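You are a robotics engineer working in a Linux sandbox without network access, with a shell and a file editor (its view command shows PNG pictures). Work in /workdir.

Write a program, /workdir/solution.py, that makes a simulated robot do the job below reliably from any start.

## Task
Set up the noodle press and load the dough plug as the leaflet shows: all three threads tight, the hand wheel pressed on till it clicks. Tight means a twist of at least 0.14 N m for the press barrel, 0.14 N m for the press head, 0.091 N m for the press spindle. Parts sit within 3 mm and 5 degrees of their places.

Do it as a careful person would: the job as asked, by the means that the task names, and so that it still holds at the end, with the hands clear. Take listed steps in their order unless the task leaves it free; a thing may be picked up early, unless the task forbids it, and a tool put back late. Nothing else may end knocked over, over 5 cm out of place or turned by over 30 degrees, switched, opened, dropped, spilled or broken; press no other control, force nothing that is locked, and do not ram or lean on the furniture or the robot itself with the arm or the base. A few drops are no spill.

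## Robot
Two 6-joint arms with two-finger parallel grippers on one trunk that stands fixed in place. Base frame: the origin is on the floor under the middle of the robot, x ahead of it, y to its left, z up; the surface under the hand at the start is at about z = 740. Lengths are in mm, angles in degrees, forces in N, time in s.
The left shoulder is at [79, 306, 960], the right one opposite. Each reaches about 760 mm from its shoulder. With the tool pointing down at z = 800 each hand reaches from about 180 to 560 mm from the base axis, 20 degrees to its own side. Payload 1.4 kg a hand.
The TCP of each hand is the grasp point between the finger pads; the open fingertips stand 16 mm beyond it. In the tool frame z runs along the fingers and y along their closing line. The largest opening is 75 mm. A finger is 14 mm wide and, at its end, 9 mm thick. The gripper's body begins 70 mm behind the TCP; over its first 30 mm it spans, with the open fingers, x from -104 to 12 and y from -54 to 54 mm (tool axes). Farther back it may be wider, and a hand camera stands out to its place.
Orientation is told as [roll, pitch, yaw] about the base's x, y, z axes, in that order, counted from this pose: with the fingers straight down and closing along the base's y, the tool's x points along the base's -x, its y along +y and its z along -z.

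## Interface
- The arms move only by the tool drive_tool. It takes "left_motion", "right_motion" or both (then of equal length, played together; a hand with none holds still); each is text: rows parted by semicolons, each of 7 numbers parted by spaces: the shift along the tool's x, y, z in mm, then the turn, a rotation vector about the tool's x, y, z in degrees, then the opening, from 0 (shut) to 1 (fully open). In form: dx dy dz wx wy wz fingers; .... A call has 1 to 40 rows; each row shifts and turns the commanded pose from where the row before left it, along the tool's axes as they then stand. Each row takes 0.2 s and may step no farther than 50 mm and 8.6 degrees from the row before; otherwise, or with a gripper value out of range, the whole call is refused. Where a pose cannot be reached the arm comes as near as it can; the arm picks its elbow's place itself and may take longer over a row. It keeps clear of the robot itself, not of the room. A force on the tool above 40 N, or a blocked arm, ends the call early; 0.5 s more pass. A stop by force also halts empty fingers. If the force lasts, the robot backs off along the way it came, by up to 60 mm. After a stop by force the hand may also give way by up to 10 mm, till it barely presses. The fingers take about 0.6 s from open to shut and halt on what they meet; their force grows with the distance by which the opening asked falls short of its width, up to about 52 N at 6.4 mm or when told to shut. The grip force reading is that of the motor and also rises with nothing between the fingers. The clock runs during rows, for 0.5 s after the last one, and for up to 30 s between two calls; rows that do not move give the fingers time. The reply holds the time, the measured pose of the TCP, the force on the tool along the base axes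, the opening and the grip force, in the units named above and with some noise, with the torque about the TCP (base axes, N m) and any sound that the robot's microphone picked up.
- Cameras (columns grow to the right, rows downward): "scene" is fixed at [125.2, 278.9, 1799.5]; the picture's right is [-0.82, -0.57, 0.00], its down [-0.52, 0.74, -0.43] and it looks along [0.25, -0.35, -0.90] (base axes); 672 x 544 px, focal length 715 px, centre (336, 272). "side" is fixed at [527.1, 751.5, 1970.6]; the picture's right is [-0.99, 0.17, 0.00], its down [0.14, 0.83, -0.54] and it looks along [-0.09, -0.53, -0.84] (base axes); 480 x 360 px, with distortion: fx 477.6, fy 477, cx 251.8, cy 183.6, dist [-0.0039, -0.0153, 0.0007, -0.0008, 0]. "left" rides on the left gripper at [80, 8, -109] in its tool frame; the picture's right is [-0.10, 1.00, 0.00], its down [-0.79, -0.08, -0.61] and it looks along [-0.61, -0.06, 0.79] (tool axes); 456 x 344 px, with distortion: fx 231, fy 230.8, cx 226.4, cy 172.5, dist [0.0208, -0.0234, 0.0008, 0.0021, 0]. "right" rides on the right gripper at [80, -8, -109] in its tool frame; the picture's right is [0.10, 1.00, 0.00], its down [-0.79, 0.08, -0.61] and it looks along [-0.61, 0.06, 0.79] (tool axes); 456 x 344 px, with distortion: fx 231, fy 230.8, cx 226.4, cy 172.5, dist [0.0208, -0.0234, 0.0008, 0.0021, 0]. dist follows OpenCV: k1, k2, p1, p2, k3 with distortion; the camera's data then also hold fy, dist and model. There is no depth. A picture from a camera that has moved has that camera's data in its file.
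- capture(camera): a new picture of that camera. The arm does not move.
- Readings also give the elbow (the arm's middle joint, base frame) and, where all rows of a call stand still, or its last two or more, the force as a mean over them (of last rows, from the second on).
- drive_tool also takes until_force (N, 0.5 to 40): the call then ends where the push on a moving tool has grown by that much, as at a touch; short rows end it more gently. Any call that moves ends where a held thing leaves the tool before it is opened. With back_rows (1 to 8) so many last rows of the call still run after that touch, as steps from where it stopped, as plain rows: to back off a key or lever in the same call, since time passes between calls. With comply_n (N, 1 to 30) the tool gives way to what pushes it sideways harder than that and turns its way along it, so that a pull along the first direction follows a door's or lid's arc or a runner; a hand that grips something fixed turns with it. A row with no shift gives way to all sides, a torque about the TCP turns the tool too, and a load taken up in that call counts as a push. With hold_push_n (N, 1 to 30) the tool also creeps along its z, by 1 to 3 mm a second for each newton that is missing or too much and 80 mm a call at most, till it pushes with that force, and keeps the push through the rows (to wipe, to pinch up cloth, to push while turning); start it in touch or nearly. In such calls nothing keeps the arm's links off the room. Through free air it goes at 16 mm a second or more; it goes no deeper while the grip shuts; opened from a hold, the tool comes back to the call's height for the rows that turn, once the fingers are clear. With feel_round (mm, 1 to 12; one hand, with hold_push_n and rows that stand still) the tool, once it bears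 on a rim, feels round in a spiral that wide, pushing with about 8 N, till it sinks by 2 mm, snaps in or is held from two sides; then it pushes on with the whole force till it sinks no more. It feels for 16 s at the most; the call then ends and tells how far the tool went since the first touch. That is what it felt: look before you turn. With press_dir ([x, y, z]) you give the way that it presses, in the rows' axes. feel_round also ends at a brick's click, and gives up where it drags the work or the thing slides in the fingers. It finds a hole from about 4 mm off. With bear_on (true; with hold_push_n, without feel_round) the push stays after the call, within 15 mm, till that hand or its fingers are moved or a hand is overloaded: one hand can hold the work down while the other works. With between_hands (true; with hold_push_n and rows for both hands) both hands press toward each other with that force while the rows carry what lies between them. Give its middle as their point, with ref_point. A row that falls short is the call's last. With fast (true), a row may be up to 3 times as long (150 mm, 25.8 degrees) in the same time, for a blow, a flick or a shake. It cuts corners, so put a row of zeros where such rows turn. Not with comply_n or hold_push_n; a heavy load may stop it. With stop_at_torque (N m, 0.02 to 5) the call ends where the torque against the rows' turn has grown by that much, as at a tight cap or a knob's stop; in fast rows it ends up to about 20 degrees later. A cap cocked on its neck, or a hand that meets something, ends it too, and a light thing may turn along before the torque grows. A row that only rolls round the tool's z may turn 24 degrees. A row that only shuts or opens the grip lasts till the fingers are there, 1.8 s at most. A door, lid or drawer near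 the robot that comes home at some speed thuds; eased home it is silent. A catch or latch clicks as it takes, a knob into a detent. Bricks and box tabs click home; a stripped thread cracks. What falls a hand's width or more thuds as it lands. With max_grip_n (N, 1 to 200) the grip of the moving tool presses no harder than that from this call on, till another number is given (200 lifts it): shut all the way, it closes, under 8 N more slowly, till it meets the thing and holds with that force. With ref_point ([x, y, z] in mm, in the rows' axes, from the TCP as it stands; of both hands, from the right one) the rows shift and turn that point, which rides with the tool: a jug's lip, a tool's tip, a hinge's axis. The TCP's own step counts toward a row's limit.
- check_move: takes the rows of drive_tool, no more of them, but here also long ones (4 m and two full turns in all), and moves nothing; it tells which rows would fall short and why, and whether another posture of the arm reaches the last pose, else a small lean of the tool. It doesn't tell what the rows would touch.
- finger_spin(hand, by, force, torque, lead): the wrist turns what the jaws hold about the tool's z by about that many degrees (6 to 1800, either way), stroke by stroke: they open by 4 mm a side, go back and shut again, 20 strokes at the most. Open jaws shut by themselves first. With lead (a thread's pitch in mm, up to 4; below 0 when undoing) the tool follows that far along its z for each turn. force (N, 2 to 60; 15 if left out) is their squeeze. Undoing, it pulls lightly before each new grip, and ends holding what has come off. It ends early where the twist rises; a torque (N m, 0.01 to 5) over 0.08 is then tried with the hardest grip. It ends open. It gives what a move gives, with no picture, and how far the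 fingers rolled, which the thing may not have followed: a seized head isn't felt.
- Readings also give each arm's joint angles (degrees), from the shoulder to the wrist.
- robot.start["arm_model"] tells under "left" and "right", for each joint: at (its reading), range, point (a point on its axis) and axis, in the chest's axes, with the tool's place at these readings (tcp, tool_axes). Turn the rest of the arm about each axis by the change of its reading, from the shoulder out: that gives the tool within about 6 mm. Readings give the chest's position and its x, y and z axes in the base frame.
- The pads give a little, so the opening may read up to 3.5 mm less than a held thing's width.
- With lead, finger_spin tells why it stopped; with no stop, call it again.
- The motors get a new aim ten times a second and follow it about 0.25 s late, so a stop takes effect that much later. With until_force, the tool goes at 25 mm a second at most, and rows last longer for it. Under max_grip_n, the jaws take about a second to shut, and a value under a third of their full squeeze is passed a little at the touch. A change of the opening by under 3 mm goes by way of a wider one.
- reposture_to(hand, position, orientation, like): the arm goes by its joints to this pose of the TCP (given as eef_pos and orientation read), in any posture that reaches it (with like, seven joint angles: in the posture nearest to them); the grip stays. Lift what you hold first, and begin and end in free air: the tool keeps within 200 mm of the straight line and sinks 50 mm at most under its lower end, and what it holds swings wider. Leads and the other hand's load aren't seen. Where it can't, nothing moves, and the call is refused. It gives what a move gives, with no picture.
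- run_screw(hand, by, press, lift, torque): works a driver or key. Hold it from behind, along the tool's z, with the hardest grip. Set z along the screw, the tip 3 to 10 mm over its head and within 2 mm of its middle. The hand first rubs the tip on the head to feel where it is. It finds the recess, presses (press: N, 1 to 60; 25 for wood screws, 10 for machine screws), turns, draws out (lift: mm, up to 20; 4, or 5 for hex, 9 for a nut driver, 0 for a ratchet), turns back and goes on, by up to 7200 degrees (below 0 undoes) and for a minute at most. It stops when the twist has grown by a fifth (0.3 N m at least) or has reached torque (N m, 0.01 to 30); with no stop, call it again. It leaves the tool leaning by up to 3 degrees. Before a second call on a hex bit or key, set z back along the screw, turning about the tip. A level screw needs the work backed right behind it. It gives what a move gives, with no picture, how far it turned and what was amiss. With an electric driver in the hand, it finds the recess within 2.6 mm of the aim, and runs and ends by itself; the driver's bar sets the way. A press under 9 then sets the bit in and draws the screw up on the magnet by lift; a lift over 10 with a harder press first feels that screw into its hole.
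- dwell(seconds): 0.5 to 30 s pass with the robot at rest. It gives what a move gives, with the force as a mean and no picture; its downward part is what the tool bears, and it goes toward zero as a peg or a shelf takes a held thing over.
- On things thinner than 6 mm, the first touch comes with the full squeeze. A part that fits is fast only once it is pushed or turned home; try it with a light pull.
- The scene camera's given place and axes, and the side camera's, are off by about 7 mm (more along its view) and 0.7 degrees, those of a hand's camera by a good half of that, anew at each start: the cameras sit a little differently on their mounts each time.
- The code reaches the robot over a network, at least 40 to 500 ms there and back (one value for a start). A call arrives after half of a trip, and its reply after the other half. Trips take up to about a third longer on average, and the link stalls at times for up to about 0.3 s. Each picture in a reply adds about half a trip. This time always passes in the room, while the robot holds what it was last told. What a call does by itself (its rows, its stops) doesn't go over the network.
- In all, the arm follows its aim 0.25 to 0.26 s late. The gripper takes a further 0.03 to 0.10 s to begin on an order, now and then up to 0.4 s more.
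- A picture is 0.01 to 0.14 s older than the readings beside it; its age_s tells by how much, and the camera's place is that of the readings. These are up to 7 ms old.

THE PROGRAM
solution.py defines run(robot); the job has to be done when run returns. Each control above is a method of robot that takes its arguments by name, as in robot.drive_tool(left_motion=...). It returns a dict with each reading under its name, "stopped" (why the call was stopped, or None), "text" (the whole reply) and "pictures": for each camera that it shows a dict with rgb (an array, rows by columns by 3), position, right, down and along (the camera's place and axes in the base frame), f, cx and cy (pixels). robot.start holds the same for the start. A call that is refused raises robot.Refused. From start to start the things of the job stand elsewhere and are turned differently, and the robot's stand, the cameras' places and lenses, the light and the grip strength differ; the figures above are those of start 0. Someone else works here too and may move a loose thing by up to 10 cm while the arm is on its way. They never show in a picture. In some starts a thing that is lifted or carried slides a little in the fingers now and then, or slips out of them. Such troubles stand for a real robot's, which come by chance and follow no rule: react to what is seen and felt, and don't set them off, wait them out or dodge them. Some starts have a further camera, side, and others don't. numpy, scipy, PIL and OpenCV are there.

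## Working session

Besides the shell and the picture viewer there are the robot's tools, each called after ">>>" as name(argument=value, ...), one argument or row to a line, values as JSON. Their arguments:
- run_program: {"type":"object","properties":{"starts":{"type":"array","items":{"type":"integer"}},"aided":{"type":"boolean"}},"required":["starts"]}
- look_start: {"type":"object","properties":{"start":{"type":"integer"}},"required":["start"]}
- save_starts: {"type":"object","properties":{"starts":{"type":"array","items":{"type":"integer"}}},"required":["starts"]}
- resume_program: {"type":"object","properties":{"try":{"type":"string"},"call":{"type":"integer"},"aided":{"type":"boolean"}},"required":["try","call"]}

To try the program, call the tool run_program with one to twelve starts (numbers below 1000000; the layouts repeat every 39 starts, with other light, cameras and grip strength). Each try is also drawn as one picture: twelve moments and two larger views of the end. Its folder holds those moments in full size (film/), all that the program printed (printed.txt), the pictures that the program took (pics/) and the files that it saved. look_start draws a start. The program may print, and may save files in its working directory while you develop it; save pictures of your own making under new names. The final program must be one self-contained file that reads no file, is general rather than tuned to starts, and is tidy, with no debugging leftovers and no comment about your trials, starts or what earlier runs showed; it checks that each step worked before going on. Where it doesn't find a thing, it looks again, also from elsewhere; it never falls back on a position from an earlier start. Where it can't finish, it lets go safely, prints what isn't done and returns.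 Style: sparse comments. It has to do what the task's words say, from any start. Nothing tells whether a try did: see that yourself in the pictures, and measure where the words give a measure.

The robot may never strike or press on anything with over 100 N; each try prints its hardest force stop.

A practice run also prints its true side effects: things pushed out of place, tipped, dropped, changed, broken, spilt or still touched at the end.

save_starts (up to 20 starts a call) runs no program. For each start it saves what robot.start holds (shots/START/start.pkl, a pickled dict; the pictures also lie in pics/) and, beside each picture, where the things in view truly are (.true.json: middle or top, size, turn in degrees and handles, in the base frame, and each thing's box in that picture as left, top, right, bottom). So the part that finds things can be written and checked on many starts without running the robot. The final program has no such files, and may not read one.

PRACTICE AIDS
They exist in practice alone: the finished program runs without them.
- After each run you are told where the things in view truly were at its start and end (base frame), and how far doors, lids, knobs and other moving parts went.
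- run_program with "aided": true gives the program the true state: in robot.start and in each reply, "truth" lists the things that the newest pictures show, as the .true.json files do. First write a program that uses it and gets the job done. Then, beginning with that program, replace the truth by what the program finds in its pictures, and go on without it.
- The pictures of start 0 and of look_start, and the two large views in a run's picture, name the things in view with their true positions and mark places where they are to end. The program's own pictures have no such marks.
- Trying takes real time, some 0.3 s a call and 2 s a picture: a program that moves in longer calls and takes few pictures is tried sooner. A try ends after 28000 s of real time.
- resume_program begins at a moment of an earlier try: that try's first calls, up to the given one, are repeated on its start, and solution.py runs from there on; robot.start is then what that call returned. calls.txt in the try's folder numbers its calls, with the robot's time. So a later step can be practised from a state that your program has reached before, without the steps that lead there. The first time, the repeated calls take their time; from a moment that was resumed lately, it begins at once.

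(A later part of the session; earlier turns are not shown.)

```bash
cd /workdir; cat src/f_finding.py src/g_plan.py
```

```text
# Finding things

# The heights of each thing's clearest outlines, and its colour inside the first of them: brightness,
# red and yellow as log ratios to the table's. The surest come first.
LOOKS = {
    "foot": ((13, 32), (-0.35, 0.62, 0.02)), "rack": ((26,), (-0.13, 0.25, 0.3)), "head": ((24,), (-0.4, 0.26, 0.95)),
    "piston": ((11,), (-0.45, -0.47, -0.35)), "die": ((17,), (-0.35, 0.25, 0.9)), "cradle": ((8,), (0.25, 0, 0)),
    "dish": ((26,), (0.38, 0, 0)), "saucer": ((13,), (0.23, -0.12, -0.08)), "barrel": ((77,), (-0.15, 0, 0)),
    "wheel": ((24,), (-0.65, 0, 0)), "plug": ((38,), (0.35, 0.04, 0.04)), "spindle": ((43,), (0.1, 0, 0)),
}
# The tilts, besides upright, at which a part can come to rest when it has fallen.
RESTS = {"leg": (90, 74, 106), "die": (90,), "barrel": (94, 180), "plug": (90,), "piston": (90, 124),
         "head": (90, 151, 180), "spindle": (90, 74), "wheel": (38,)}
TABLE_AREA = (130, -760), (880, 560)
SWEEP = ((-15, 245, 960, (12,)), (0, 290, 960, (20, -18, -52)), (20, 440, 930, (-50, -28, -5, 18)))
STANDING = certainty(4, 4, 1, 0.5, 0.5, 5)
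LYING = certainty(4, 4, 1.5, 2, 2, 6)
GOOD_FIT, FAIR_FIT = 0.72, 0.6
LEG_FLOOR, SAUCER_FLOOR = 6.0, 5.0


def tones(colours):
    return colours.mean(2), colours[..., 0] - colours[..., 1], colours[..., 1] - colours[..., 2]


def propose(chart, kind, count):
    """The likeliest upright places of a thing in the chart, with their scores."""
    (heights, colour), shape = LOOKS[kind], SHAPES[kind]
    _, colours, weight = chart.layer(heights[0])
    strange = np.minimum(sum(((tone - usual) / spread) ** 2
                             for tone, usual, spread in zip(tones(colours), colour, (0.45, 0.14, 0.22))), 4)
    yaws, scores = np.arange(0, shape.period or 1, 250 / shape.radius), []
    for yaw in yaws:
        points, tangents = apply(rz(yaw), shape.points), apply(rz(yaw), shape.tangents)
        levels, across = [abs(points[:, 2] - height) <= 2 for height in heights], tangents[:, 0] - 1j * tangents[:, 1]
        rim = points[levels[0], :2]
        scores.append(np.mean([chart.gather(chart.layer(height)[0], points[level, :2], -across[level] ** 2 / level.sum())
                               for height, level in zip(heights, levels)], 0)
                      - 0.2 * chart.gather(strange, rim - 4 * unit(rim), 1 / len(rim)))
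    scores = np.where(weight > 0.005, scores, -1)
    return [(shift(*chart.grid[cell], TABLE) @ rz(yaws[scores.argmax(0)[cell]]), scores.max(0)[cell])
            for cell in chart.peaks(scores.max(0), count, 20)]


def find_leaflet(chart, beyond_x):
    """The middle of the leaflet's lower edge: a bright line of the board's length."""
    bright = np.clip(chart.layer(0)[1].mean(2), 0.05, 0.25)
    along, past = np.arange(-208, 209, 2), np.r_[-250:-214:2, 216:252:2]
    strips = [(x, ys, weight) for depth in (2, 5, 8)
              for x, ys, weight in ((depth, along, 1), (-depth, along, -1), (depth, past, -2))]
    x, y, weights = np.array([(x, y, weight) for x, ys, weight in strips for y in ys]).T
    scores = {yaw: chart.gather(bright, apply(rz(yaw), np.c_[x, y, 0 * x])[:, :2], weights)
              * (chart.grid[..., 0] > beyond_x) for yaw in range(-12, 13)}
    yaw = max(scores, key=lambda yaw: scores[yaw].max())
    return shift(*chart.grid[chart.peaks(scores[yaw], 1, 0)[0]], TABLE) @ rz(yaw) @ shift(-8)


def at_rest(shape, place):
    """How surely a shape that rests on something is at this place."""
    if lean(place) < 12:
        return STANDING
    return hinged(LYING, shift(*-apply(place, [0, 0, shape.height / 2])) @ place)


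def red_disc(views):
    """Roughly where the foot is, by its colour alone."""
    chart = Chart(views, (100, -500), (750, 400))
    disc = np.vstack([circle(r, r) for r in range(10, 85, 8)])
    share = chart.gather(np.float32(tones(chart.layer(14)[1])[1] > 0.35), disc, 1 / len(disc))
    return shift(*chart.grid[share > share.max() - 0.02].mean(0), TABLE) if share.max() > 0.6 else None


def sight_foot(view):
    place = red_disc([view])
    if place is None:
        return None
    best = max((view.fit(SHAPES["foot"], inv(view.pose) @ place @ rz(yaw), certainty(15, 15, 15, 4, 4, 30),
                         widths=(7, 5, 4, 3, 2, 1.3, 0.9, 0.7)) for yaw in range(0, 120, 15)), key=Fit.merit)
    return best if best.merit() > GOOD_FIT else None


class Eyes:
    """Calibrates the arms, charts the table and keeps track of the things on it."""

    def __init__(self, scene, arms):
        self.scene, self.arms, self.views, self.bare_spots = scene, arms, [], []

    def take(self, arm):
        for other in self.arms:
            if other is not arm:
                self.scene.park(other)

    def look_from(self, arm, q):
        self.take(arm)
        self.scene.travel(arm, q, None if arm.load else FULL_OPENING)
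        return arm.look()

    def sweep_stops(self, arm, offset=0):
        stops = [arm.solve(arm.base @ rz((bearing - offset) * arm.side) @ shift(radius, 0, height) @ hand(0, tilt))
                 for tilt, radius, height, bearings in SWEEP for bearing in bearings]
        gap = self.scene.gauge(arm, FULL_OPENING)
        return [q for q in stops if q is not None and gap(q) > 15]

    def sweep(self, arm, offset=0):
        return [self.look_from(arm, q) for q in self.sweep_stops(arm, offset)]

    def viewpoints(self, arm, spot, count):
        """Postures, as near and as unlike as may be, in which the hand camera sees the spot."""
        gap, found = self.scene.gauge(arm, FULL_OPENING, arm.load, bool(arm.load), TABLE + 15), []
        c, s = cos_sin(10 if arm.load else 22)
        for distance in range(230, 640, 35):
            for yaw, tilt in itertools.product(sorted(range(-90, 91, 15), key=abs), (0, 12, -10, 24, 36)):
                q = arm.solve(shift(*spot[:3, 3]) @ hand(arm.bearing(spot) + yaw, tilt)
                              @ shift(s * distance - 80, 0, 109 - c * distance), 3)
                if q is not None and gap(q) > 20:
                    found.append(q)
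            if len(found) > 4 * count:
                break
        chosen = found[:1]
        while len(chosen) < min(count, len(found)):
            chosen.append(max(found, key=lambda q: norm((q - chosen) * [2, 2, 2, 1, 1, 1]).min()))
        return chosen

    def views_of(self, arm, spot, count):
        """Pictures of a spot from several sides, each taken only when it is asked for."""
        for q in self.viewpoints(arm, spot, count):
            yield self.look_from(arm, q)

    def calibrate(self, arm, foot):
        """Learns an arm's errors from pictures of the foot, and gives the foot's place."""
        for attempt in range(3):
            views = self.sweep(arm, 8 * attempt)
            if not attempt:
                arm.fit_mount(views)
            spot = red_disc(views) if foot is None or attempt == 1 else foot
            if spot is None:
                continue
            views += [self.look_from(arm, q) for q in sorted(self.viewpoints(arm, spot, 9), key=lambda q: q[5])]
            sightings = [(view, fit) for view in views for fit in [sight_foot(view)] if fit]
            if len(sightings) < 6:
                continue
            seen = upright(sightings[-1][0].pose @ sightings[-1][1].pose)
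            place, misfits = arm.calibrate(sightings, shift(z=TABLE - seen[2, 3]) @ seen)
            if (misfits < 60).mean() > 0.75:
                self.views += views
                return place
            arm.set_errors(0 * arm.errors)
        raise Trouble(f"the {arm.name} hand camera could not be calibrated on the foot")

    def prepare(self):
        foot = None
        for arm in self.arms:
            place = self.calibrate(arm, foot)
            if foot is not None and apart(place, foot) < 35:
                place = place @ rz(120 * round(heading(inv(place) @ foot) / 120))
                arm.frame = foot @ inv(place)
                arm.set_errors(arm.errors)
            else:
                foot = place
            own = [view for view in self.views if view.arm is arm]
            _, colours, weight = Chart(own, (320, 150 * arm.side - 300), (520, 150 * arm.side + 300)).layer(0)
            arm.table_colour = np.exp(np.median(colours[weight > 0.01], 0) / 2)
        self.scene.add("foot", foot)
        self.chart_table()

    def confirm(self, kind, place):
        """Fits a thing in the three pictures that show its place best. Gives the place and how well it fitted."""
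        shape = SHAPES[kind]
        views = sorted(self.views, key=lambda view: -len(view.outline(shape, inv(view.pose) @ place)[0])
                       / norm((view.pose - place)[:3, 3]) ** 2)[:3]
        fits = [view.fit(shape, inv(view.pose) @ place, certainty(3, 3, 1.5, 0.7, 0.7, 4)) for view in views]
        found = [view.pose @ fit.pose for view, fit in zip(views, fits)]
        middle = np.median([seen[:2, 3] for seen in found], 0)
        merits = sorted(fit.merit() * (norm(seen[:2, 3] - middle) < 6) for fit, seen in zip(fits, found))
        return shift(*middle, place[2, 3]) @ rz(heading(found[0])), merits[1]

    def identify(self, chart, kind):
        """Adds the thing to the scene if the chart shows it. Otherwise gives the places that came nearest."""
        saucers, options = self.scene.all("saucer"), []
        for place, score in propose(chart, kind, 8):
            if kind == "plug" and saucers and apart(place, saucers[0].place) < 25:
                place = shift(z=SAUCER_FLOOR) @ place
            elif self.scene.is_taken(place, 8):
                continue
            u, v, _ = apply(inv(self.scene.leaflet), place[:3, 3])
            if len(options) < 3 and (u < 0 or abs(v) > LEAFLET_HALF_WIDTH):
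                options.append((*self.confirm(kind, place), score))
        good = [option for option in options if option[1] > GOOD_FIT + 0.03 and option[2] > 0.2]
        if good:
            self.scene.add(kind, max(good, key=lambda option: 2 * option[1] + option[2])[0])
        return [] if good else [option[0] for option in options[:2]]

    def chart_table(self):
        for attempt in range(4):
            chart = Chart(self.views, *TABLE_AREA)
            self.scene.leaflet = find_leaflet(chart, self.scene.all("foot")[0].place[0, 3] + 85)
            doubts = {kind: self.identify(chart, kind) for kind in LOOKS if not self.scene.all(kind)}
            missing = [kind for kind in doubts if kind != "saucer" and not self.scene.all(kind)]
            if not missing or attempt == 3:
                break
            for arm in self.arms:
                spots = [spot for kind in missing for spot in doubts[kind] if spot[1, 3] * arm.side > 0]
                self.views += [view for spot in spots for view in self.views_of(arm, spot, 2)]
                if attempt:
                    self.views += self.sweep(arm, 7 * attempt)
        for rack in self.scene.all("rack"):
            legs = [self.confirm("leg", rack.place @ shift(*hole, LEG_FLOOR)) for hole in RACK_HOLES]
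            for place, _ in sorted(legs, key=lambda leg: -leg[1])[:3]:
                self.scene.add("leg", place, rack)
        self.scene.charted = True
        edges, colours, weight = chart.layer(0)
        plain = np.all([abs(tone) < limit for tone, limit in zip(tones(colours), (0.3, 0.07, 0.07))], 0)
        room = cv2.distanceTransform(np.uint8(plain & (abs(edges) < 0.4) & (weight > 0.02)), cv2.DIST_L2, 5)
        self.bare_spots = np.dstack([chart.grid, room * chart.CELL])[::12, ::12].reshape(-1, 3)

    def fit(self, view, thing, place, prior=None, start=None):
        back = inv(view.pose)
        others = [(other.shape, back @ other.place) for other in self.scene.things
                  if other is not thing and apart(other.place, place) < 200]
        return view.fit(thing.shape, back @ place, at_rest(thing.shape, place) if prior is None else prior, others,
                        None if start is None else back @ start)

    def track(self, view, thing):
        """Whether the picture shows a thing at its place or, if it is loose, nearby. Notes the place."""
        fit = self.fit(view, thing, thing.place)
        if fit.merit() < GOOD_FIT + 0.06 and not thing.carrier:
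            if thing.fallen or thing.kind not in LOOKS:
                places = self.suspects(view, thing, thing.place @ shift(z=thing.shape.height / 2), 50)[:1]
            else:
                chart = Chart([view], thing.place[:2, 3] - 220, thing.place[:2, 3] + 220)
                places = [place for place, score in propose(chart, thing.kind, 4) if score > 0.2
                          and apart(place, thing.place) < 130 and not self.scene.is_taken(place, 0, thing)]
            fits = [self.fit(view, thing, place) for place in places]
            fit = max([fit] + [other for other in fits if other.merit() > GOOD_FIT + 0.03], key=Fit.merit)
        seen = view.pose @ fit.pose
        if fit.merit() < (FAIR_FIT if apart(seen, thing.place) < 3 else GOOD_FIT):
            return False
        if apart(seen, thing.place) > 5 or abs(heading(inv(thing.place) @ seen)) > 8:
            self.scene.move(thing, seen)
        thing.place = seen
        return True

    def follow(self, view, thing):
        """Tracks a thing that may have been moved together with what carries it."""
        root = thing.root()
        return self.track(view, thing) or root is not thing and self.track(view, root) and self.track(view, thing)

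    def look_for(self, arm, thing):
        """Whether a thing is seen about its place from somewhere else."""
        return any(self.follow(view, thing) for view in self.views_of(arm, thing.place, 4))

    def suspects(self, view, thing, near, radius):
        """Poses around a place, upright or fallen, at which the picture may show the thing. The best come first."""
        spots = self.scene.ledges(near, radius)
        places = [place for tilt in (0, *RESTS.get(thing.kind, ())) for place in view.scan(thing.shape, tilt, spots)]
        fits = [self.fit(view, thing, place) for place in places + [thing.place]]
        return [view.pose @ fit.pose for fit in sorted(fits, key=Fit.merit)[::-1] if fit.merit() > FAIR_FIT + 0.05]

    def examine(self, thing, place):
        """The pose near a place on which two further pictures agree, if there is one."""
        middle = place @ shift(z=thing.shape.height / 2)
        for arm in sorted(self.arms, key=lambda arm: apart(arm.base, place)):
            views = list(self.views_of(arm, middle, 2))
            options = [[self.fit(view, thing, option) for view in views]
                       for option in [place] + [other for view in views
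                                                for other in self.suspects(view, thing, middle, 24)[:5]]]
            best = max(options, key=lambda fits: sum(fit.merit() for fit in fits))
            if len(views) == 2:
                merits = [fit.merit() for fit in best]
                return views[0].pose @ best[0].pose if min(merits) > FAIR_FIT and np.mean(merits) > GOOD_FIT else None
        return None

    def search(self, thing):
        """Whether a lost thing is found, near its last place or anywhere on the table. Notes the place."""
        arms, examined = sorted(self.arms, key=lambda arm: apart(arm.base, thing.place)), []
        self.scene.things.remove(thing)
        self.scene.charted = False
        try:
            stops = [(arm, q) for arm in arms for q in self.viewpoints(arm, thing.place, 2)]
            stops += [(arm, q) for offset in (0, 14) for arm in arms for q in self.sweep_stops(arm, offset)]
            for arm, q in stops:
                view = self.look_from(arm, q)
                for place in self.suspects(view, thing, view.pose @ shift(z=260), 330)[:2]:
                    if sum(apart(place, other) < 20 for other in examined) < 2:
                        examined.append(place)
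                        found = self.examine(thing, place)
                        if found is not None:
                            if apart(found, thing.place) > 5:
                                thing.carrier = None
                            self.scene.move(thing, found)
                            return True
            return False
        finally:
            self.scene.things.append(thing)
            self.scene.charted = True

    def watch(self, view, near):
        """Checks on the loose things around a place."""
        for thing in self.scene.things:
            if not thing.carrier and thing is not view.arm.load and 10 < apart(thing.place, near) < 220:
                at = inv(view.pose) @ thing.place
                if len(view.outline(thing.shape, at)[0]) > 0.3 * len(thing.shape.points):
                    before = thing.place
                    if self.track(view, thing) and apart(thing.place, before) < 5:
                        thing.place = before


# Planning

@dataclass(frozen=True)
class Step:
    """How one part goes on. The first three heights are those of its bottom over the table."""
    kind: str
    guide: str  # the part that it is lined up with
    entry: float  # where it first meets the press
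    depth: float  # how far down the hand takes it, before any turning
    seat: float
    floor: float  # the fingertips stay this far over its bottom
    width: float
    force: float
    slack: float = 2.5  # how far short of the depth it may stop
    pitch: float = 0.0
    torque: float = 0.0

    @property
    def clearance(self):
        """How far the open hand has to back off to be well clear of the part."""
        return max(SHAPES[self.kind].height - self.floor + 14, 32)

    def pinch(self, tool):
        """The point of the part that comes to lie midway between the fingers of this tool pose."""
        return np.r_[40.5 * unit(tool[:2, 3]), 20] if self.kind == "dish" else np.array([0, 0, self.floor + 7])


STEPS = (
    Step("dish", "foot", 18, 14, 14, 13, 5, 30),
    Step("leg", "foot", 32, 14, 14, 50, 12, 30),
    Step("cradle", "foot", 103, 89, 89, 9, 49.5, 40),
    Step("die", "cradle", 106, 99.5, 97, 8, 42, 25, slack=3.5),
    Step("barrel", "cradle", 115, 103, 97, 42, 49, 26, pitch=3, torque=0.3),
    Step("plug", "barrel", 174, 155, 115, 22, 38, 10, slack=8),
    Step("piston", "barrel", 174, 157, 155, 20.5, 18, 20, slack=5),
    Step("head", "barrel", 174, 172, 166, 5, 58, 22, pitch=3, torque=0.3),
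    Step("spindle", "head", 200, 199, 187, 27, 26, 34, pitch=4, torque=0.2),
    Step("wheel", "spindle", 242, 231, 231, 11, 53, 25),
)
SEATS = {"foot": 0, **{step.kind: step.seat for step in STEPS}}
TILTS = (0, 10, 20, -10, 28, 35, 42, -20, 48, -30, 54, 60)
FALLEN_TILTS = tuple(range(-138, 139, 6))
PAD = shift(z=9)  # the middle of the fingers' touch, in the tool frame
FINGER_PLAY = 15.0
HOVER, LIFT = 10.0, 38.0


@dataclass
class Berth:
    """Where a part is to be put down: its pose when the hand has pushed it in, and the way in."""
    place: np.ndarray
    entry: float
    period: float = 0.0
    threaded: bool = False


@dataclass
class Plan:
    cost: float
    arm: Arm = None
    grasp: np.ndarray = None


@functools.cache
def turns(step):
    return np.array([rz(yaw) for yaw in range(0, 360, step)])


@functools.cache
def grasps(step, tilts):
    """Tool poses in the part's frame. The dish is too wide for the hand and is pinched by its wall."""
    if step.kind == "dish":
        return np.array([shift(0, 40.5 * side, 20) @ rx(-22 * side) @ hand(0, tilt) @ inv(PAD)
                         for tilt in tilts for side in (1, -1)])

    def meets_flange(grasp):
        points = apply(grasp, hand_spheres(step.width)[:, :3])
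        return any(((norm(points[:, :2]) < r + 1) & (points[:, 2] > low - 1) & (points[:, 2] < high)).any()
                   for _, _, r, low, high in SHAPES[step.kind].posts if r > step.width / 2 + 2.5)

    return np.array([grasp for tilt in tilts for grasp in [shift(z=step.floor + 7 * np.abs(cos_sin(tilt)).sum())
                                                           @ rz(30 * (step.kind == "wheel")) @ hand(0, tilt) @ inv(PAD)]
                     if not meets_flange(grasp)])


def tool_on(thing, grasp):
    """The tool poses for one grasp or many, raised where the fingertips would otherwise meet the table."""
    tools = thing.squared() @ grasp
    tools[..., 2, 3] += np.maximum(TABLE - (tools[..., 2, :] @ [[7, -7], [0, 0], [16, 16], [1, 1]]).min(-1), 0)
    return tools


def strains(arm, step, tools, low, high, reserve):
    """For each tool pose: the postures at two heights over it and backed off from it, and how awkward they are."""
    q = arm.solve_all(np.stack([shift(z=low) @ tools, shift(z=high) @ tools,
                                tools @ shift(z=-step.clearance - HOVER)], -3))
    costs = ((np.degrees(np.arccos(np.clip(-tools[..., 2, 2], -1, 1))) / 31) ** 2 + (q[..., 0, 5] / 90) ** 2
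             + ((q[..., 0, 4] - 90) / 30) ** 2 + (np.maximum(50 - q[..., 1, 2], 0) / 12) ** 2)
    return q, np.where(is_within_limits(q, reserve).all(-1) & (tools[..., 2, 2] < -0.3), costs, np.inf)


def crowding(gap, postures, reserve):
    cost = 0
    for q in postures:
        room = gap(q)
        if room < 1 + reserve / 2:
            return np.inf
        cost = max(cost, 10 / room)
    return cost


def approach(arm, gap, step, berth, hold, reserve):
    """The cost, the best yaw of the part in its berth, and the range of yaws to screw it through."""
    spacing, tolerance = berth.period or 10, 5 * berth.threaded
    postures, bounds = strains(arm, step, berth.place @ turns(spacing) @ inv(hold), 6, berth.entry + HOVER, reserve)
    costs = np.full(len(bounds), np.inf)
    for index in bounds.argsort():
        if bounds[index] < costs.min() + tolerance:
            costs[index] = bounds[index] + crowding(gap, postures[index], reserve)
    cost, yaw = costs.min(), spacing * int(costs.argmin())
    if not berth.threaded or np.isinf(cost):
        return cost, yaw, None
    usable = np.roll(costs < cost + tolerance, -costs.argmin())
    first, last = yaw + 10 * int(usable.argmin() - 1), yaw - 10 * int(usable[::-1].argmin())
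    if first - last < 40:
        return np.inf, None, None
    return cost + 200 / (first - last), min(first, max(yaw, last + 120)), (first, last)


def plan_transfer(scene, arms, step, thing, berth, limit=np.inf):
    """The easiest way to take a thing and put it into a berth with one grasp."""
    best = Plan(limit)
    options = turns(60 if thing.kind == "wheel" else 15)[:, None] @ grasps(step, FALLEN_TILTS if thing.fallen else TILTS)
    tools = tool_on(thing, options)
    handicaps = 0.0 * tools[..., 0, 0]
    if thing.fallen:
        handicaps[abs(tools[..., 2, 1]) > (0.35 if thing.shape.period else 0.1)] = np.inf
    for failed in thing.failed_grasps:
        handicaps += 4 * (norm(norm((tools - failed)[..., :3, :] * [30, 30, 30, 1])) < 18)
    for arm in arms:
        gap, putting = scene.gauge(arm, step.width + FINGER_PLAY, thing), {}
        postures, costs = strains(arm, step, tools, 0, LIFT, 3)
        for index in zip(*np.unravel_index((costs + handicaps).argsort(None), costs.shape)):
            cost, key = costs[index] + handicaps[index], index if berth.period else index[1]
            if cost >= best.cost:
                break
            if key not in putting:
                putting[key] = approach(arm, gap, step, berth, inv(tools[index]) @ thing.squared(), 4)[0]
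            if cost + putting[key] < best.cost:
                cost += putting[key] + crowding(gap, postures[index], 3)
                best = Plan(cost, arm, options[index]) if cost < best.cost else best
    return best


def free_places(scene, arms, thing, spots):
    """Places on the bare table with room for the thing, the handiest first."""
    radius = max(thing.shape.radius, thing.shape.height / 2)
    places = [shift(x, y, TABLE) for x, y, room in spots if room > radius + 8]
    return sorted((place for place in places if not scene.is_taken(place, radius + 35, thing)),
                  key=lambda place: sum((apart(place, arm.base) - 380) ** 2 for arm in arms))


def plan_relay(scene, arms, step, thing, berth, spots):
    """A halt on the table on the thing's way: upright, or else lying so that it can be stood up."""
    def cost(start, goal, limit):
        place, thing.place = thing.place, start
        result = plan_transfer(scene, arms, step, thing, goal, limit).cost
        thing.place = place
        return result

    def choose(options):
        """The first halt that is easy enough, by a standard that eases with every one that is tried."""
        best, best_cost = None, 45
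        for index, (halt, goal) in enumerate(options):
            total = cost(thing.place, halt, best_cost)
            if total < best_cost:
                total += 2 * cost(halt.place, goal, (best_cost - total) / 2)
            if total < best_cost - 0.01:
                best, best_cost = halt, total
            if best and best_cost < 8 + index / 3:
                break
        return best

    places = free_places(scene, arms, thing, spots)[:90:3]
    halt = choose((Berth(place, 0), berth) for place in places)
    if halt or not thing.fallen:
        return halt
    rest = thing.shape.resting(RESTS[thing.kind][0])
    return choose((Berth(place @ turn @ rest, 0), Berth(place, 0)) for place in places for turn in turns(30))
```

```bash
cd /workdir; cat src/h_job.py; cat build.py dev/hook.py dev/trace.py dev/wraps.py dev/replay.py dev/ed.py
```

```text
# Handling

GRIPPED = certainty(1.2, 0.4, 1.2, 0.5, 1.5, 0.7)
SLIPPED = certainty(4, 0.5, 5, 0.7, 9, 1)
PINCHED = certainty(4, 1.5, 4, 8, 8, 8)
SEATED = certainty(2.5, 2.5, 2.5, 3, 3, 4)


def grips(arm, step):
    """Whether the fingers are shut on something of the part's width. The pads give a little."""
    return arm.opening == 0 and -min(4.7, 0.8 * step.width) < arm.width() - step.width < 2.5


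class Thread:
    """Turns a gripped part in its thread, stroke by stroke."""

    def __init__(self, arm, step, berth, yaw, span):
        self.arm, self.step, self.berth, self.yaw, self.span = arm, step, berth, yaw, span
        self.thing, self.length = arm.load, 360 * (step.depth - step.seat) / step.pitch

    def tool(self, yaw, screwed_in):
        sunk = self.step.pitch * np.clip(screwed_in, 0, self.length) / 360
        return shift(z=-sunk) @ self.berth.place @ rz(yaw) @ inv(self.arm.hold)

    def turn(self, goal, pace, force=0.0, **options):
        """Turns to a yaw. Gives True if the twist ended the turn."""
        arm, push = self.arm, self.arm.push(force)
        stopped = arm.play([arm.reach(self.tool(yaw, self.thing.screwed_in + self.yaw - yaw)) + push
                            for yaw in np.linspace(self.yaw, goal, int(abs(self.yaw - goal) / pace) + 2)[1:]], **options)
        if stopped:
            middle = (self.yaw + goal) / 2
            goal = middle + heading(inv(self.berth.place @ rz(middle)) @ arm.tool() @ arm.hold)
        self.thing.screwed_in, self.yaw = self.thing.screwed_in + self.yaw - goal, goal
        if stopped and "torque" not in stopped:
            raise Trouble(f"the {arm.name} arm {stopped}")
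        return bool(stopped)

    def grip_anew(self, goal):
        arm = self.arm
        arm.open(self.step.width + 10)
        arm.follow(arm.paced([arm.reach(self.tool(yaw, self.thing.screwed_in))
                              for yaw in np.linspace(self.yaw, goal, 25)], 40))
        arm.trim(1.2)
        arm.shut(self.step.force)
        if not grips(arm, self.step):
            raise Trouble(f"the {self.step.kind} was missed while it was turned")
        arm.load, self.yaw = self.thing, goal

    def wring(self, idle):
        """Turns on in small steps. Gives True once the twist has risen enough."""
        for _ in range(8):
            self.turn(self.yaw - 2, 2)
            if self.arm.read("torque")[2] > idle + self.step.torque:
                self.turn(self.yaw + 5, 2)
                return True
            if self.yaw < self.span[1] - 4:
                break
        return False

    def tighten(self):
        """Gives True if the part got tight at the end of its thread."""
        (first, last), idle = self.span, []
        while self.thing.screwed_in < self.length + 540:
            if not self.turn(last, 7, 2.5 if self.thing.screwed_in < 200 else 0, stop_at_torque=0.2):
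                idle.append(self.arm.read("torque")[2])
            elif self.wring(np.median(idle or [0.08])):
                return self.thing.screwed_in > self.length - 150
            if self.yaw < last + 15:
                self.grip_anew(first)
        return False

    def undo(self):
        first, last = self.span
        self.thing.screwed_in = min(self.thing.screwed_in, self.length)
        while self.thing.screwed_in > -90:
            if self.yaw > first - 15:
                self.grip_anew(last)
            self.turn(first, 7)
        self.thing.screwed_in = 0.0


class Job:
    def __init__(self, robot):
        self.link, self.scene = Link(robot), Scene()
        self.arms = [Arm(self.link, "right"), Arm(self.link, "left")]
        self.eyes = Eyes(self.scene, self.arms)
        self.to_do = [(step, socket) for step in STEPS for socket in range(3 if step.kind == "leg" else 1)]

    def guide(self, step):
        return self.scene.all(step.guide)[0]

    def seat(self, step, socket):
        offset = SOCKETS[socket] if step.kind == "leg" else (0, 0)
        return upright(self.guide(step).place) @ shift(*offset, step.seat - SEATS[step.guide])

    def berth(self, step, socket):
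        return Berth(shift(z=step.depth - step.seat) @ self.seat(step, socket), step.entry - step.depth,
                     120 if step.kind == "cradle" else 0, step.pitch > 0)

    def find(self, arm, thing):
        """Looks for a thing that is not seen where it was."""
        if not self.eyes.look_for(arm, thing) and not self.eyes.search(thing):
            raise Trouble(f"the {thing.kind} was not found")

    def take_hold(self, step, thing, berth):
        """Grips a thing with a grasp that suits the berth. Gives the arm that holds it."""
        for _ in range(6):
            plan = plan_transfer(self.scene, self.arms, step, thing, berth)
            if plan.arm is None:
                raise Trouble(f"the {thing.kind} is out of reach")
            arm = plan.arm
            if not self.close_in(arm, step, thing, plan.grasp):
                continue
            tool = tool_on(thing, plan.grasp)
            arm.glide(tool, 10)
            if norm((arm.tool() - tool)[:3, 3]) < 7:
                arm.trim(1.6)
                arm.shut(step.force)
            if grips(arm, step):
                hold = inv(arm.tool()) @ thing.squared()
                arm.hold = arm.first_hold = shift(y=-apply(hold, step.pinch(inv(hold)))[1]) @ hold
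                arm.load = thing
                return arm
            thing.failed_grasps.append(tool)
            arm.open(step.width + FINGER_PLAY)
            arm.back_off(step.clearance)
        raise Trouble(f"the {thing.kind} could not be gripped")

    def close_in(self, arm, step, thing, grasp):
        """Brings the open hand up to a thing. Gives False if the grasp has to be planned anew."""
        opening, away = step.width + FINGER_PLAY, step.clearance * (1.4 if thing.fallen else 1)
        self.eyes.take(arm)
        for distance, tolerance in ((away + HOVER, 12), (away - 6, 3)):
            before, tool = thing.place, tool_on(thing, grasp) @ shift(z=-distance)
            if distance > away:
                self.scene.travel(arm, arm.reach(tool), opening)
            else:
                arm.glide(tool)
                arm.settle(1.2)
            view = arm.look()
            if not self.eyes.follow(view, thing):
                thing.failed_grasps.append(tool_on(thing, grasp))
                self.find(arm, thing)
                return False
            if apart(thing.place, before) > tolerance or abs(lean(thing.place) - lean(before)) > 10:
                return False
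            if distance > away:
                self.eyes.watch(view, thing.place)
        return self.scene.gauge(arm, opening, thing)(arm.reach(tool_on(thing, grasp))) > 1.5

    def pick(self, step, thing, berth):
        arm = self.take_hold(step, thing, berth)
        thing.origin, thing.carrier, thing.failed_grasps = thing.place, None, []
        arm.rise(LIFT, 8)
        self.inspect_load(arm.look(), step)
        return arm

    def inspect_load(self, view, step):
        """Measures how the thing lies in the fingers."""
        arm, thing = view.arm, view.arm.load
        if not grips(arm, step):
            raise Trouble(f"the {thing.kind} slipped out")
        tool, is_dish = arm.tool(view.joints), thing.kind == "dish"

        def fit_from(start, information):
            prior = hinged(information, inv(PAD) @ arm.first_hold)
            return self.eyes.fit(view, thing, tool @ arm.first_hold, prior, tool @ start)

        fit = fit_from(arm.hold, PINCHED if is_dish else GRIPPED)
        if fit.merit() < GOOD_FIT + 0.06:
            starts = [inv(tool) @ shift(z=-drop) @ tool @ PAD @ ry(swing) @ rx(roll) @ inv(PAD) @ arm.hold
                      for drop in (0, 4, 8) for swing in (0, -7, 7, -15, 15)
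                      for roll in ((0, -6, 6) if is_dish else (0,))]
            slipped = max((fit_from(start, PINCHED if is_dish else SLIPPED) for start in starts), key=Fit.merit)
            if slipped.merit() > max(fit.merit() + 0.04, GOOD_FIT):
                fit, arm.first_hold = slipped, arm.mount @ slipped.pose
        if fit.merit() > FAIR_FIT:
            arm.hold = arm.mount @ fit.pose
            thing.place = view.pose @ fit.pose

    def way_in(self, arm, step, berth):
        return approach(arm, self.scene.gauge(arm, step.width + FINGER_PLAY, arm.load), step, berth, arm.hold, 0)

    def line_up(self, arm, step, berth_of, guide):
        """Brings the load to just over its berth. Gives its yaw there and the range for screwing."""
        looked_around = False
        for _ in range(4):
            berth = berth_of()
            cost, yaw, span = self.way_in(arm, step, berth)
            if np.isinf(cost):
                raise Trouble(f"the {step.kind} cannot be brought to its place")
            self.scene.travel(arm, arm.reach(shift(z=berth.entry + HOVER) @ berth.place @ rz(yaw) @ inv(arm.hold)))
            for _ in range(3):
                arm.settle(1.0)
                view = arm.look()
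                self.inspect_load(view, step)
                if guide and not self.eyes.follow(view, guide) and not looked_around:
                    if not self.eyes.look_for(arm, guide):
                        raise Trouble(f"the {guide.kind} is not where it was")
                    looked_around = True
                    break
                if apart(berth_of().place, berth.place) > 10:
                    break
                over = shift(z=berth.entry + HOVER) @ berth_of().place @ rz(yaw)
                if norm(untwist(inv(over) @ arm.load.place) * [1, 1, 0.4, 1, 1, 1]) < 2.5:
                    return yaw, span
                arm.glide(over @ inv(arm.hold), 8)
        raise Trouble(f"the {step.kind} could not be lined up")

    def sink(self, arm, tool, entry, slack):
        """Lowers the tool to a pose in short steps, and feels round more widely wherever it gets stuck."""
        arm.glide(shift(z=entry + 3) @ tool, 5)
        arm.trim(0.6)
        above, stuck = entry + 3, 0
        while stuck < 6:
            goal = max(above - (2 if stuck else 7), 0)
            arm.feel_round(shift(z=goal) @ tool, 1 + 0.7 * stuck, (1.5 + stuck) * (stuck > 0 or goal == 0))
            before, above = above, arm.tool()[2, 3] - tool[2, 3]
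            if above < (slack if stuck else min(slack, 1.5)) and goal == 0 or stuck > 1 and above < slack:
                return True
            stuck = stuck + 1 if before - above < 2.5 else 0
        return False

    def snap(self, arm, tool, entry):
        """Presses the wheel on till it clicks."""
        self.link.heard = ""
        self.sink(arm, shift(z=4) @ tool, entry - 4, 2.5)
        for force in (6, 10, 14, 18):
            if "snap" not in self.link.heard:
                arm.feel_round(shift(z=max(arm.tool()[2, 3] - tool[2, 3] - 2, 0)) @ tool, 1.0, force)
        return "snap" in self.link.heard

    def screw(self, arm, step, berth, yaw, span):
        """Gives True if the part got tight, else takes it out of the thread again."""
        thread = Thread(arm, step, berth, yaw, span)
        arm.feel_round(thread.tool(yaw, arm.load.screwed_in), 2, 3)
        if thread.tighten():
            return True
        thread.undo()
        return False

    def let_go(self, arm, step, berth):
        arm.load.place = berth.place @ rz(heading(inv(berth.place) @ arm.tool() @ arm.hold))
        arm.bias = arm.bias / 2
        arm.follow([arm.joints()] * 2)
        arm.open(step.width + FINGER_PLAY)
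        arm.back_off(step.clearance)

    def put(self, arm, step, berth_of, guide=None):
        for _ in range(3):
            yaw, span = self.line_up(arm, step, berth_of, guide)
            berth = berth_of()
            tool = berth.place @ rz(yaw) @ inv(arm.hold)
            if step.kind == "wheel" and guide:
                inside = self.snap(arm, tool, berth.entry)
            else:
                inside = self.sink(arm, tool, berth.entry, step.slack)
            if inside and (not span or self.screw(arm, step, berth, yaw, span)):
                self.let_go(arm, step, berth)
                return
            arm.rise((shift(z=berth.entry + HOVER) @ tool - arm.tool(arm.aim))[2, 3], 5)
        raise Trouble(f"the {step.kind} did not go in")

    def screw_on(self, step, thing, berth):
        """Goes on with a part that was left in its thread."""
        thing.place, thing.carrier = shift(z=-step.pitch * thing.screwed_in / 360) @ berth.place, self.guide(step)
        arm = self.take_hold(step, thing, berth)
        _, yaw, span = self.way_in(arm, step, berth)
        if not span:
            raise Trouble(f"there is no room to turn the {step.kind}")
        yaw += heading(inv(berth.place @ rz(yaw)) @ arm.tool() @ arm.hold)
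        if not self.screw(arm, step, berth, yaw, span):
            arm.rise(LIFT, 5)
            raise Trouble(f"the {step.kind} did not get tight")
        self.let_go(arm, step, berth)
        return arm

    def transfer(self, step, thing, socket):
        """Takes a part to its berth, by way of the table if one grasp will not do. Gives the arm that did it."""
        berth = self.berth(step, socket)
        if thing.screwed_in > 0:
            return self.screw_on(step, thing, berth)
        for _ in range(3):
            limit = 25 if step.kind == "leg" else 0 if thing.fallen and step.pitch else 12
            if plan_transfer(self.scene, self.arms, step, thing, berth).cost < limit:
                break
            halt = plan_relay(self.scene, self.arms, step, thing, berth, self.eyes.bare_spots)
            if not halt:
                break
            self.put(self.pick(step, thing, halt), step, lambda: halt)
            if not thing.fallen:
                break
        arm = self.pick(step, thing, berth)
        self.put(arm, step, lambda: self.berth(step, socket), self.guide(step))
        return arm

    def check(self, arm, step, thing, socket):
        """Looks whether a part sits right, and from elsewhere if that is in doubt."""
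        guide, yaw, amiss = self.guide(step), heading(inv(self.seat(step, socket)) @ thing.place), []
        thing.place, thing.carrier = self.seat(step, socket) @ rz(yaw), guide
        for view in itertools.chain([arm.look()], self.eyes.views_of(arm, thing.place, 3)):
            if amiss:
                self.eyes.follow(view, guide)
            thing.place = self.seat(step, socket) @ rz(yaw)
            fit = self.eyes.fit(view, thing, thing.place, SEATED)
            error = inv(thing.place) @ view.pose @ fit.pose
            if fit.merit() > FAIR_FIT and norm(error[:2, 3]) < 4.5 and abs(error[2, 3]) < 3.5 and lean(error) < 5:
                return
            amiss.append((fit.merit(), view.pose @ fit.pose))
        seen = [place for merit, place in amiss if merit > GOOD_FIT]
        if len(seen) > 1 and not step.pitch and step.kind not in ("plug", "wheel"):
            thing.place = seen[-1]
            raise Trouble(f"the {step.kind} does not sit right")
        if not seen and self.eyes.search(thing) and not thing.carrier:
            raise Trouble(f"the {step.kind} has come off")

    def set_down(self, arm, step):
        for place in free_places(self.scene, [arm], arm.load, self.eyes.bare_spots):
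            halt = Berth(place, 0)
            if self.way_in(arm, step, halt)[0] < 10:
                self.put(arm, step, lambda: halt)
                return
        raise Trouble(f"there is no place to put the {step.kind} down")

    def recover(self, step, thing):
        """Frees the hands after a mishap and looks for what has fallen."""
        for arm in self.arms:
            if arm.load and grips(arm, step) and thing.screwed_in <= 0:
                arm.rise(12, 5)
                self.set_down(arm, step)
            elif arm.opening < FULL_OPENING:
                dropped = arm.load and thing.screwed_in <= 0
                arm.open(step.width + FINGER_PLAY)
                if dropped:
                    self.link.call("dwell", seconds=2)
                    thing.place = thing.origin
                    if not self.eyes.search(thing):
                        raise Trouble(f"the {step.kind} has fallen and was not found")
                elif self.scene.gauge(arm, arm.opening)(arm.aim) < 12:
                    arm.back_off(step.clearance)

    def fit_part(self, step, thing, socket):
        for _ in range(6):
            try:
                self.check(self.transfer(step, thing, socket), step, thing, socket)
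                return
            except Trouble as trouble:
                print(f"Trying again, as {trouble}.")
                self.recover(step, thing)
        raise Trouble(f"the {step.kind} could not be fitted")

    def loose(self, kind):
        """The next loose part of a kind."""
        things = [thing for thing in self.scene.all(kind) if thing.root().kind != "foot"]
        if not things:
            things = [self.scene.add(kind, shift(400, 0, TABLE))]
            if not self.eyes.search(things[0]):
                raise Trouble(f"the {kind} was not found")
        return min(things, key=lambda thing: thing.place[1, 3])

    def assemble(self):
        self.eyes.prepare()
        foot = self.scene.all("foot")[0].place
        sockets = sorted(range(3), key=lambda i: -apart(foot @ shift(*SOCKETS[i]), self.arms[1].base))
        while self.to_do:
            step, index = self.to_do[0]
            self.fit_part(step, self.loose(step.kind), sockets[index])
            self.to_do.pop(0)

    def withdraw(self):
        """Lowers whatever is still held till it stands on something, lets go and takes the hands away."""
        for arm in self.arms:
            try:
                if arm.load:
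                    arm.lower(arm.load.place[2, 3] - TABLE + 10)
                    arm.open(arm.width() + FINGER_PLAY)
                    arm.back_off(50)
                self.scene.park(arm)
            except Trouble as trouble:
                print(f"The {arm.name} hand is not parked, as {trouble}.")


def run(robot):
    job = Job(robot)
    try:
        job.assemble()
    except Trouble as trouble:
        print(f"Stopped, as {trouble}. Not fitted: {', '.join(step.kind for step, _ in job.to_do)}.")
    job.withdraw()
import glob,sys
src=''.join(open(f).read() for f in sorted(glob.glob('/workdir/src/*.py')))
open('/workdir/press.py','w').write(src)
open('/workdir/solution.py','w').write(src+''.join(open('/workdir/dev/%s.py'%n).read() for n in sys.argv[1:]))


# ---- development hook (not part of the final program) ----
import pickle, traceback, time
np.set_printoptions(suppress=True, precision=2, linewidth=200)
KEEP = {}
class Logged:
    def __init__(s, robot):
        s.robot, s.start, s.Refused, s.log = robot, robot.start, robot.Refused, []
        s.note('start', {}, robot.start)
    def note(s, name, k, r):
        s.log.append(dict(name=name, k=k, r={**r, 'pictures': {c: {a: b for a, b in p.items() if a != 'rgb' or name == 'start' and c in ('left', 'right')} for c, p in r.get('pictures', {}).items()}}))
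    def __getattr__(s, name):
        def f(**k):
            r = getattr(s.robot, name)(**k); s.note(name, k, r); return r
        return f
_run = run
def run(robot):
    L = KEEP['robot'] = Logged(robot); t0 = time.process_time()
    try: _run(L)
    except Exception: print(traceback.format_exc()[-1200:])
    finally:
        pickle.dump(L.log, open('log.pkl', 'wb'))
        pickle.dump({k: v for k, v in KEEP.items() if k not in ('robot', 'job')}, open('keep.pkl', 'wb'))
        print('cpu %.0f calls %d' % (time.process_time() - t0, len(L.log)))

_TF = open('trace.txt', 'w', buffering=1)
_NAMES = {'foot': 'press foot', 'dish': 'noodle dish', 'leg': 'press leg', 'cradle': 'press cradle', 'die': 'noodle die', 'plug': 'dough plug', 'piston': 'piston', 'barrel': 'press barrel', 'head': 'press head', 'spindle': 'press spindle', 'wheel': 'hand wheel', 'rack': 'pin rack', 'saucer': 'dough saucer'}
def _f(v, n=1): return '[' + ' '.join('%.*f' % (n, x) for x in np.ravel(v)) + ']'
def TR(*a):
    L = KEEP['robot'].log
    t = next(l['r']['t'] for l in reversed(L) if 't' in l['r'])
    print('%4d %6.1f' % (len(L) - 1, t), *a, file=_TF)
def _tru(thing, place=None):
    place = thing.place if place is None else place
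    T = KEEP['robot'].log[-1]['r'].get('truth') or []
    T = [t for t in T if t['name'] == _NAMES[thing.kind]]
    if not T: return ''
    t = min(T, key=lambda t: norm(np.array(t['centre'][:2]) - place[:2, 3]))
    W = shift(*t['centre'][:2], t['foot_top_z'][0]) @ rz(t['yaw'])
    if thing.kind == 'cradle': W = W @ shift(0, -16.5)
    return 'true%s t%s err%s' % (_f(W[:3, 3], 0), t['tilt'], _f(place[:3, 3] - W[:3, 3]))
def _pl(p): return '%s y%.0f l%.1f' % (_f(p[:3, 3]), heading(p), lean(p))
def _wrap(cls, name, before=None, after=None):
    old = getattr(cls, name, None)
    if old is None: return
    def f(*a, **k):
        if before:
            try: TR(name, before(*a, **k))
            except Exception as e: TR(name, 'trace?', repr(e))
        try: r = old(*a, **k)
        except Trouble as e:
            TR(name, 'TROUBLE', e); raise
        if after:
            try: s = after(r, *a, **k)
            except Exception as e: s = 'trace? ' + repr(e)
            if s is not None: TR('  ' + name, s)
        return r
    setattr(cls, name, f)
def _arm(a): return 'F%s Mz%.2f w%.1f z%.1f' % (_f(a.read('contact_force'), 0), a.read('torque')[2], a.read('grip_width'), a.tool()[2, 3])
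_fit0 = Eyes.fit
_M = []; _V = []
def _fit(s, view, thing, *a, **k):
    r = _fit0(s, view, thing, *a, **k); _M.append(r)
    KEEP.setdefault('fits', []).append((view.n, thing.kind, inv(view.pose) @ a[0], r.pose, r.quality, r.count, [(o.kind, inv(view.pose) @ o.place) for o in s.scene.things if o is not thing and apart(o.place, a[0]) < 200], a[1] if len(a) > 1 else None))
    return r
_look0 = Arm.look
def _look(a):
    v = _look0(a); v.n = len(KEEP['robot'].log) - 1; _V[:] = [v]; return v
Arm.look = _look
Eyes.fit = _fit
def _ms():
    s = 'q%.2f/%d' % (_M[0].quality, _M[0].count) if _M else ''
    if len(_M) > 1: s += ' best%.2f of %d' % (max(f.merit() for f in _M), len(_M))
    _M.clear(); return s
def _prep(r, e):
    KEEP['cal'] = {a.name: (a.finger_mount, a.errors, a.frame, a.table_colour) for a in e.arms}
    KEEP['things'] = [(t.kind, t.place) for t in e.scene.things]; KEEP['leaflet'] = e.scene.leaflet; KEEP['spots'] = e.bare_spots
    return 'cpu%.0f leaflet %s\n' % (time.process_time(), _pl(e.scene.leaflet)) + '\n'.join('      %s %s %s' % (t.kind, _pl(t.place), _tru(t)) for t in e.scene.things)
def _snap(j):
    KEEP.setdefault('scenes', []).append((len(KEEP['robot'].log) - 1, [(t.kind, t.place, t.carrier and j.scene.things.index(t.carrier)) for t in j.scene.things]))
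_wrap(Eyes, 'prepare', None, _prep)
_wrap(Arm, 'calibrate', None, lambda r, a, S, p: '%s n%d %s %s' % (a.name, len(S), _f(r[1], 0), _f(a.errors)))
_wrap(Eyes, 'track', None, lambda r, e, v, t, *a: '%s %s %s %s %s' % (t.kind, r, _ms(), _pl(t.place), _tru(t)))
_wrap(Eyes, 'search', lambda e, t: '!! %s cpu%.0f' % (t.kind, time.process_time()), lambda r, e, t: '!! %s %s %s cpu%.0f' % (r, _pl(t.place), _tru(t), time.process_time()))
_wrap(Eyes, 'suspects', None, lambda r, e, v, t, *a: '%s %s %s' % (_ms(), [_pl(p) for p in r[:2]], _tru(t)))
_wrap(Eyes, 'examine', None, lambda r, e, t, p: '%s %s' % (_ms(), None if r is None else _pl(r)))
_wrap(Eyes, 'look_for', lambda e, a, t: '!! ' + t.kind)
_wrap(Job, 'fit_part', lambda j, s, t, *a: (_snap(j), '======== ' + s.kind + ' cpu%.0f' % time.process_time())[1])
_wrap(Job, 'transfer'); _wrap(Job, 'withdraw', lambda j: 'END %d left' % len(j.to_do))
_wrap(Job, 'recover', lambda j, s, t: '!! %s %s' % (t.kind, _tru(t)))
_wrap(Job, 'put', lambda j, a, s, b, g=None: '%s %s' % ('berth' if g else '!! halt', _pl(b().place)))
_wrap(Job, 'take_hold', None, lambda a, j, s, t, b: '%s tilt%.0f q%s left%s' % (a.name, lean(a.tool() @ ry(180)), _f(a.joints(), 0), _f(untwist(inv(a.tool()) @ a.tool(a.aim)))))
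_wrap(Job, 'close_in', None, lambda r, *a: None if r else '!! False')
_old_il = Job.inspect_load
def _il(j, v, s):
    _M.clear(); h0 = v.arm.hold; r = _old_il(j, v, s); t = v.arm.load
    TR('  load', _ms(), 'd', _f(untwist(inv(h0) @ v.arm.hold)), _pl(t.place), _tru(t)); return r
Job.inspect_load = _il
_wrap(Job, 'line_up', None, lambda r, j, a, *k: '%s tilt%.0f q%s bias%s' % (r, lean(a.tool() @ ry(180)), _f(a.joints(), 0), _f(a.bias)))
_wrap(Job, 'sink', None, lambda r, j, a, tool, e, *k: '%s off%s %s %s' % (r or '!! False', _f((a.tool() - tool)[:3, 3]), _arm(a), _tru(a.load, a.tool() @ a.hold)))
_wrap(Job, 'snap', None, lambda r, j, a, *k: '%s %s' % (r or '!! False', _tru(a.load)))
_wrap(Arm, 'feel_round', None, lambda r, a, tool, rad, f: None if rad == 1 and f < 5 else 'r%.1f f%.1f %s %s %s' % (rad, f, _arm(a), _tru(a.load, a.tool() @ a.hold), a.link.heard))
_wrap(Thread, 'tighten', None, lambda r, t: '%s %.0f %s' % (r or '!! False', t.thing.screwed_in, _tru(t.thing)))
def _chk(r, j, a, s, t, k):
    v = _V[-1]; f = _M[-1]; n = len(_M); _M.clear()
    return '%s q%.2f/%d %s %s' % ('!! %d fits' % n if n > 1 else '', f.quality, f.count, _f(untwist(inv(t.place) @ v.pose @ f.pose)), _tru(t))
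_wrap(Job, 'check', lambda *a: _M.clear() or '', _chk)
_wrap(Arm, 'shut', None, lambda r, a, f: _arm(a))
_old_play = Arm.play
def _play(a, rows, opening=None, **k):
    r = _old_play(a, rows, opening, **k)
    if r or 'stop_at_torque' in k or len(rows) <= 3 and a.load and a.load.kind in ('barrel', 'head', 'spindle') and abs(a.read('torque')[2]) > .12:
        TR('    play', len(rows), ('!! ' if r and 'torque' not in r else '') + (r or '').split(';')[0][-50:], _arm(a), 'q5 %.0f' % a.joints()[5], 'lag%s' % _f(a.aim - a.joints()), _tru(a.load, a.tool() @ a.hold) if a.load else '')
    return r
Arm.play = _play
import pickle,glob,os,cv2,numpy as np
def load(run):
    L=pickle.load(open(f'{run}/log.pkl','rb'))
    F=sorted([f for f in glob.glob(f'{run}/pics/*.png') if not os.path.basename(f).startswith('000')],key=lambda f:int(os.path.basename(f).split('_')[0]))
    C=[l for l in L if l['name']=='capture'];F=F[len(F)-len(C):]
    for l,f in zip(C,F): l['file']=f
    return L
def reply(l):
    r=dict(l['r'])
    if 'file' in l:
        c=l['k']['camera'];r['pictures']={c:{**r['pictures'][c],'rgb':cv2.imread(l['file'])[:,:,::-1].copy()}}
    return r
class End(Exception): pass
class Replay:
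    class Refused(Exception): pass
    def __init__(s,run): s.L=load(run);s.start=s.L[0]['r'];s.i=0
    def __getattr__(s,name):
        def f(**k):
            s.i+=1
            if s.i>=len(s.L) or s.L[s.i]['name']!=name: raise End(s.i)
            return reply(s.L[s.i])
        return f
def views(P,run):
    """Job and all views of a logged run, without running the program."""
    R=Replay(run);job=P.Job(R);V=[]
    for i,l in enumerate(R.L):
        if 'left_eef_pos' in l['r']: job.link.latest=l['r']
        if 'file' in l:
            c=l['k']['camera'];a=[a for a in job.arms if a.name==c][0];v=P.View(a,reply(l)['pictures'][c]);v.truth=l['r'].get('truth');v.n=i;V.append(v)
    return job,V
def calibrated(P,run):
    """Job and views (by call number) with the calibration that the run found."""
    job,V=views(P,run);K=pickle.load(open(run+'/keep.pkl','rb'))
    for a in job.arms:
        a.finger_mount,e,a.frame,a.table_colour=K['cal'][a.name];a.set_errors(e)
    for v in V: v.mask_fingers()
    return job,{v.n:v for v in V},K
def drawn(v,items,zoom=4,size=440,box=None):
    im=cv2.resize((255*(v.rgb[:,:,::-1]/255)**.7).astype(np.uint8),None,fx=zoom,fy=zoom,interpolation=cv2.INTER_CUBIC);pts=[]
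    for (shape,at),col in zip(items,[(0,0,255),(0,255,0),(255,0,0),(255,0,255),(0,255,255)]*9):
        px=v.outline(shape,at)[1];pts+=list(px)
        for u,w in px: cv2.circle(im,(int((u+.5)*zoom),int((w+.5)*zoom)),2,col,-1)
    if pts:
        c=(np.min(pts,0)+np.max(pts,0))/2;r=box or max(45,(np.max(pts,0)-np.min(pts,0)).max()/2+10);c=np.clip(c,r,None)
        im=im[int((c[1]-r)*zoom):int((c[1]+r)*zoom),int((c[0]-r)*zoom):int((c[0]+r)*zoom)]
    im=cv2.resize(im,None,fx=size/max(im.shape),fy=size/max(im.shape),interpolation=cv2.INTER_AREA)
    out=np.zeros((size,size,3),np.uint8);out[:im.shape[0],:im.shape[1]]=im[:size,:size];cv2.putText(out,str(v.n),(5,18),0,.6,(0,255,255),2);return out
def sheet(ims,cols=3):
    ims=list(ims)
    while len(ims)%cols and len(ims)>cols: ims.append(0*ims[0])
    cv2.imwrite('/workdir/tmp/m.png',np.vstack([np.hstack(ims[i:i+cols]) for i in range(0,len(ims),cols)]))
def sub(p,a,b,n=1):
    s=open(p).read();assert s.count(a)==n,(p,a,s.count(a));open(p,'w').write(s.replace(a,b))
def between(p,a,z,b):
    s=open(p).read();i=s.index(a);j=s.index(z,i) if z else len(s);open(p,'w').write(s[:i]+b+s[j:])
```

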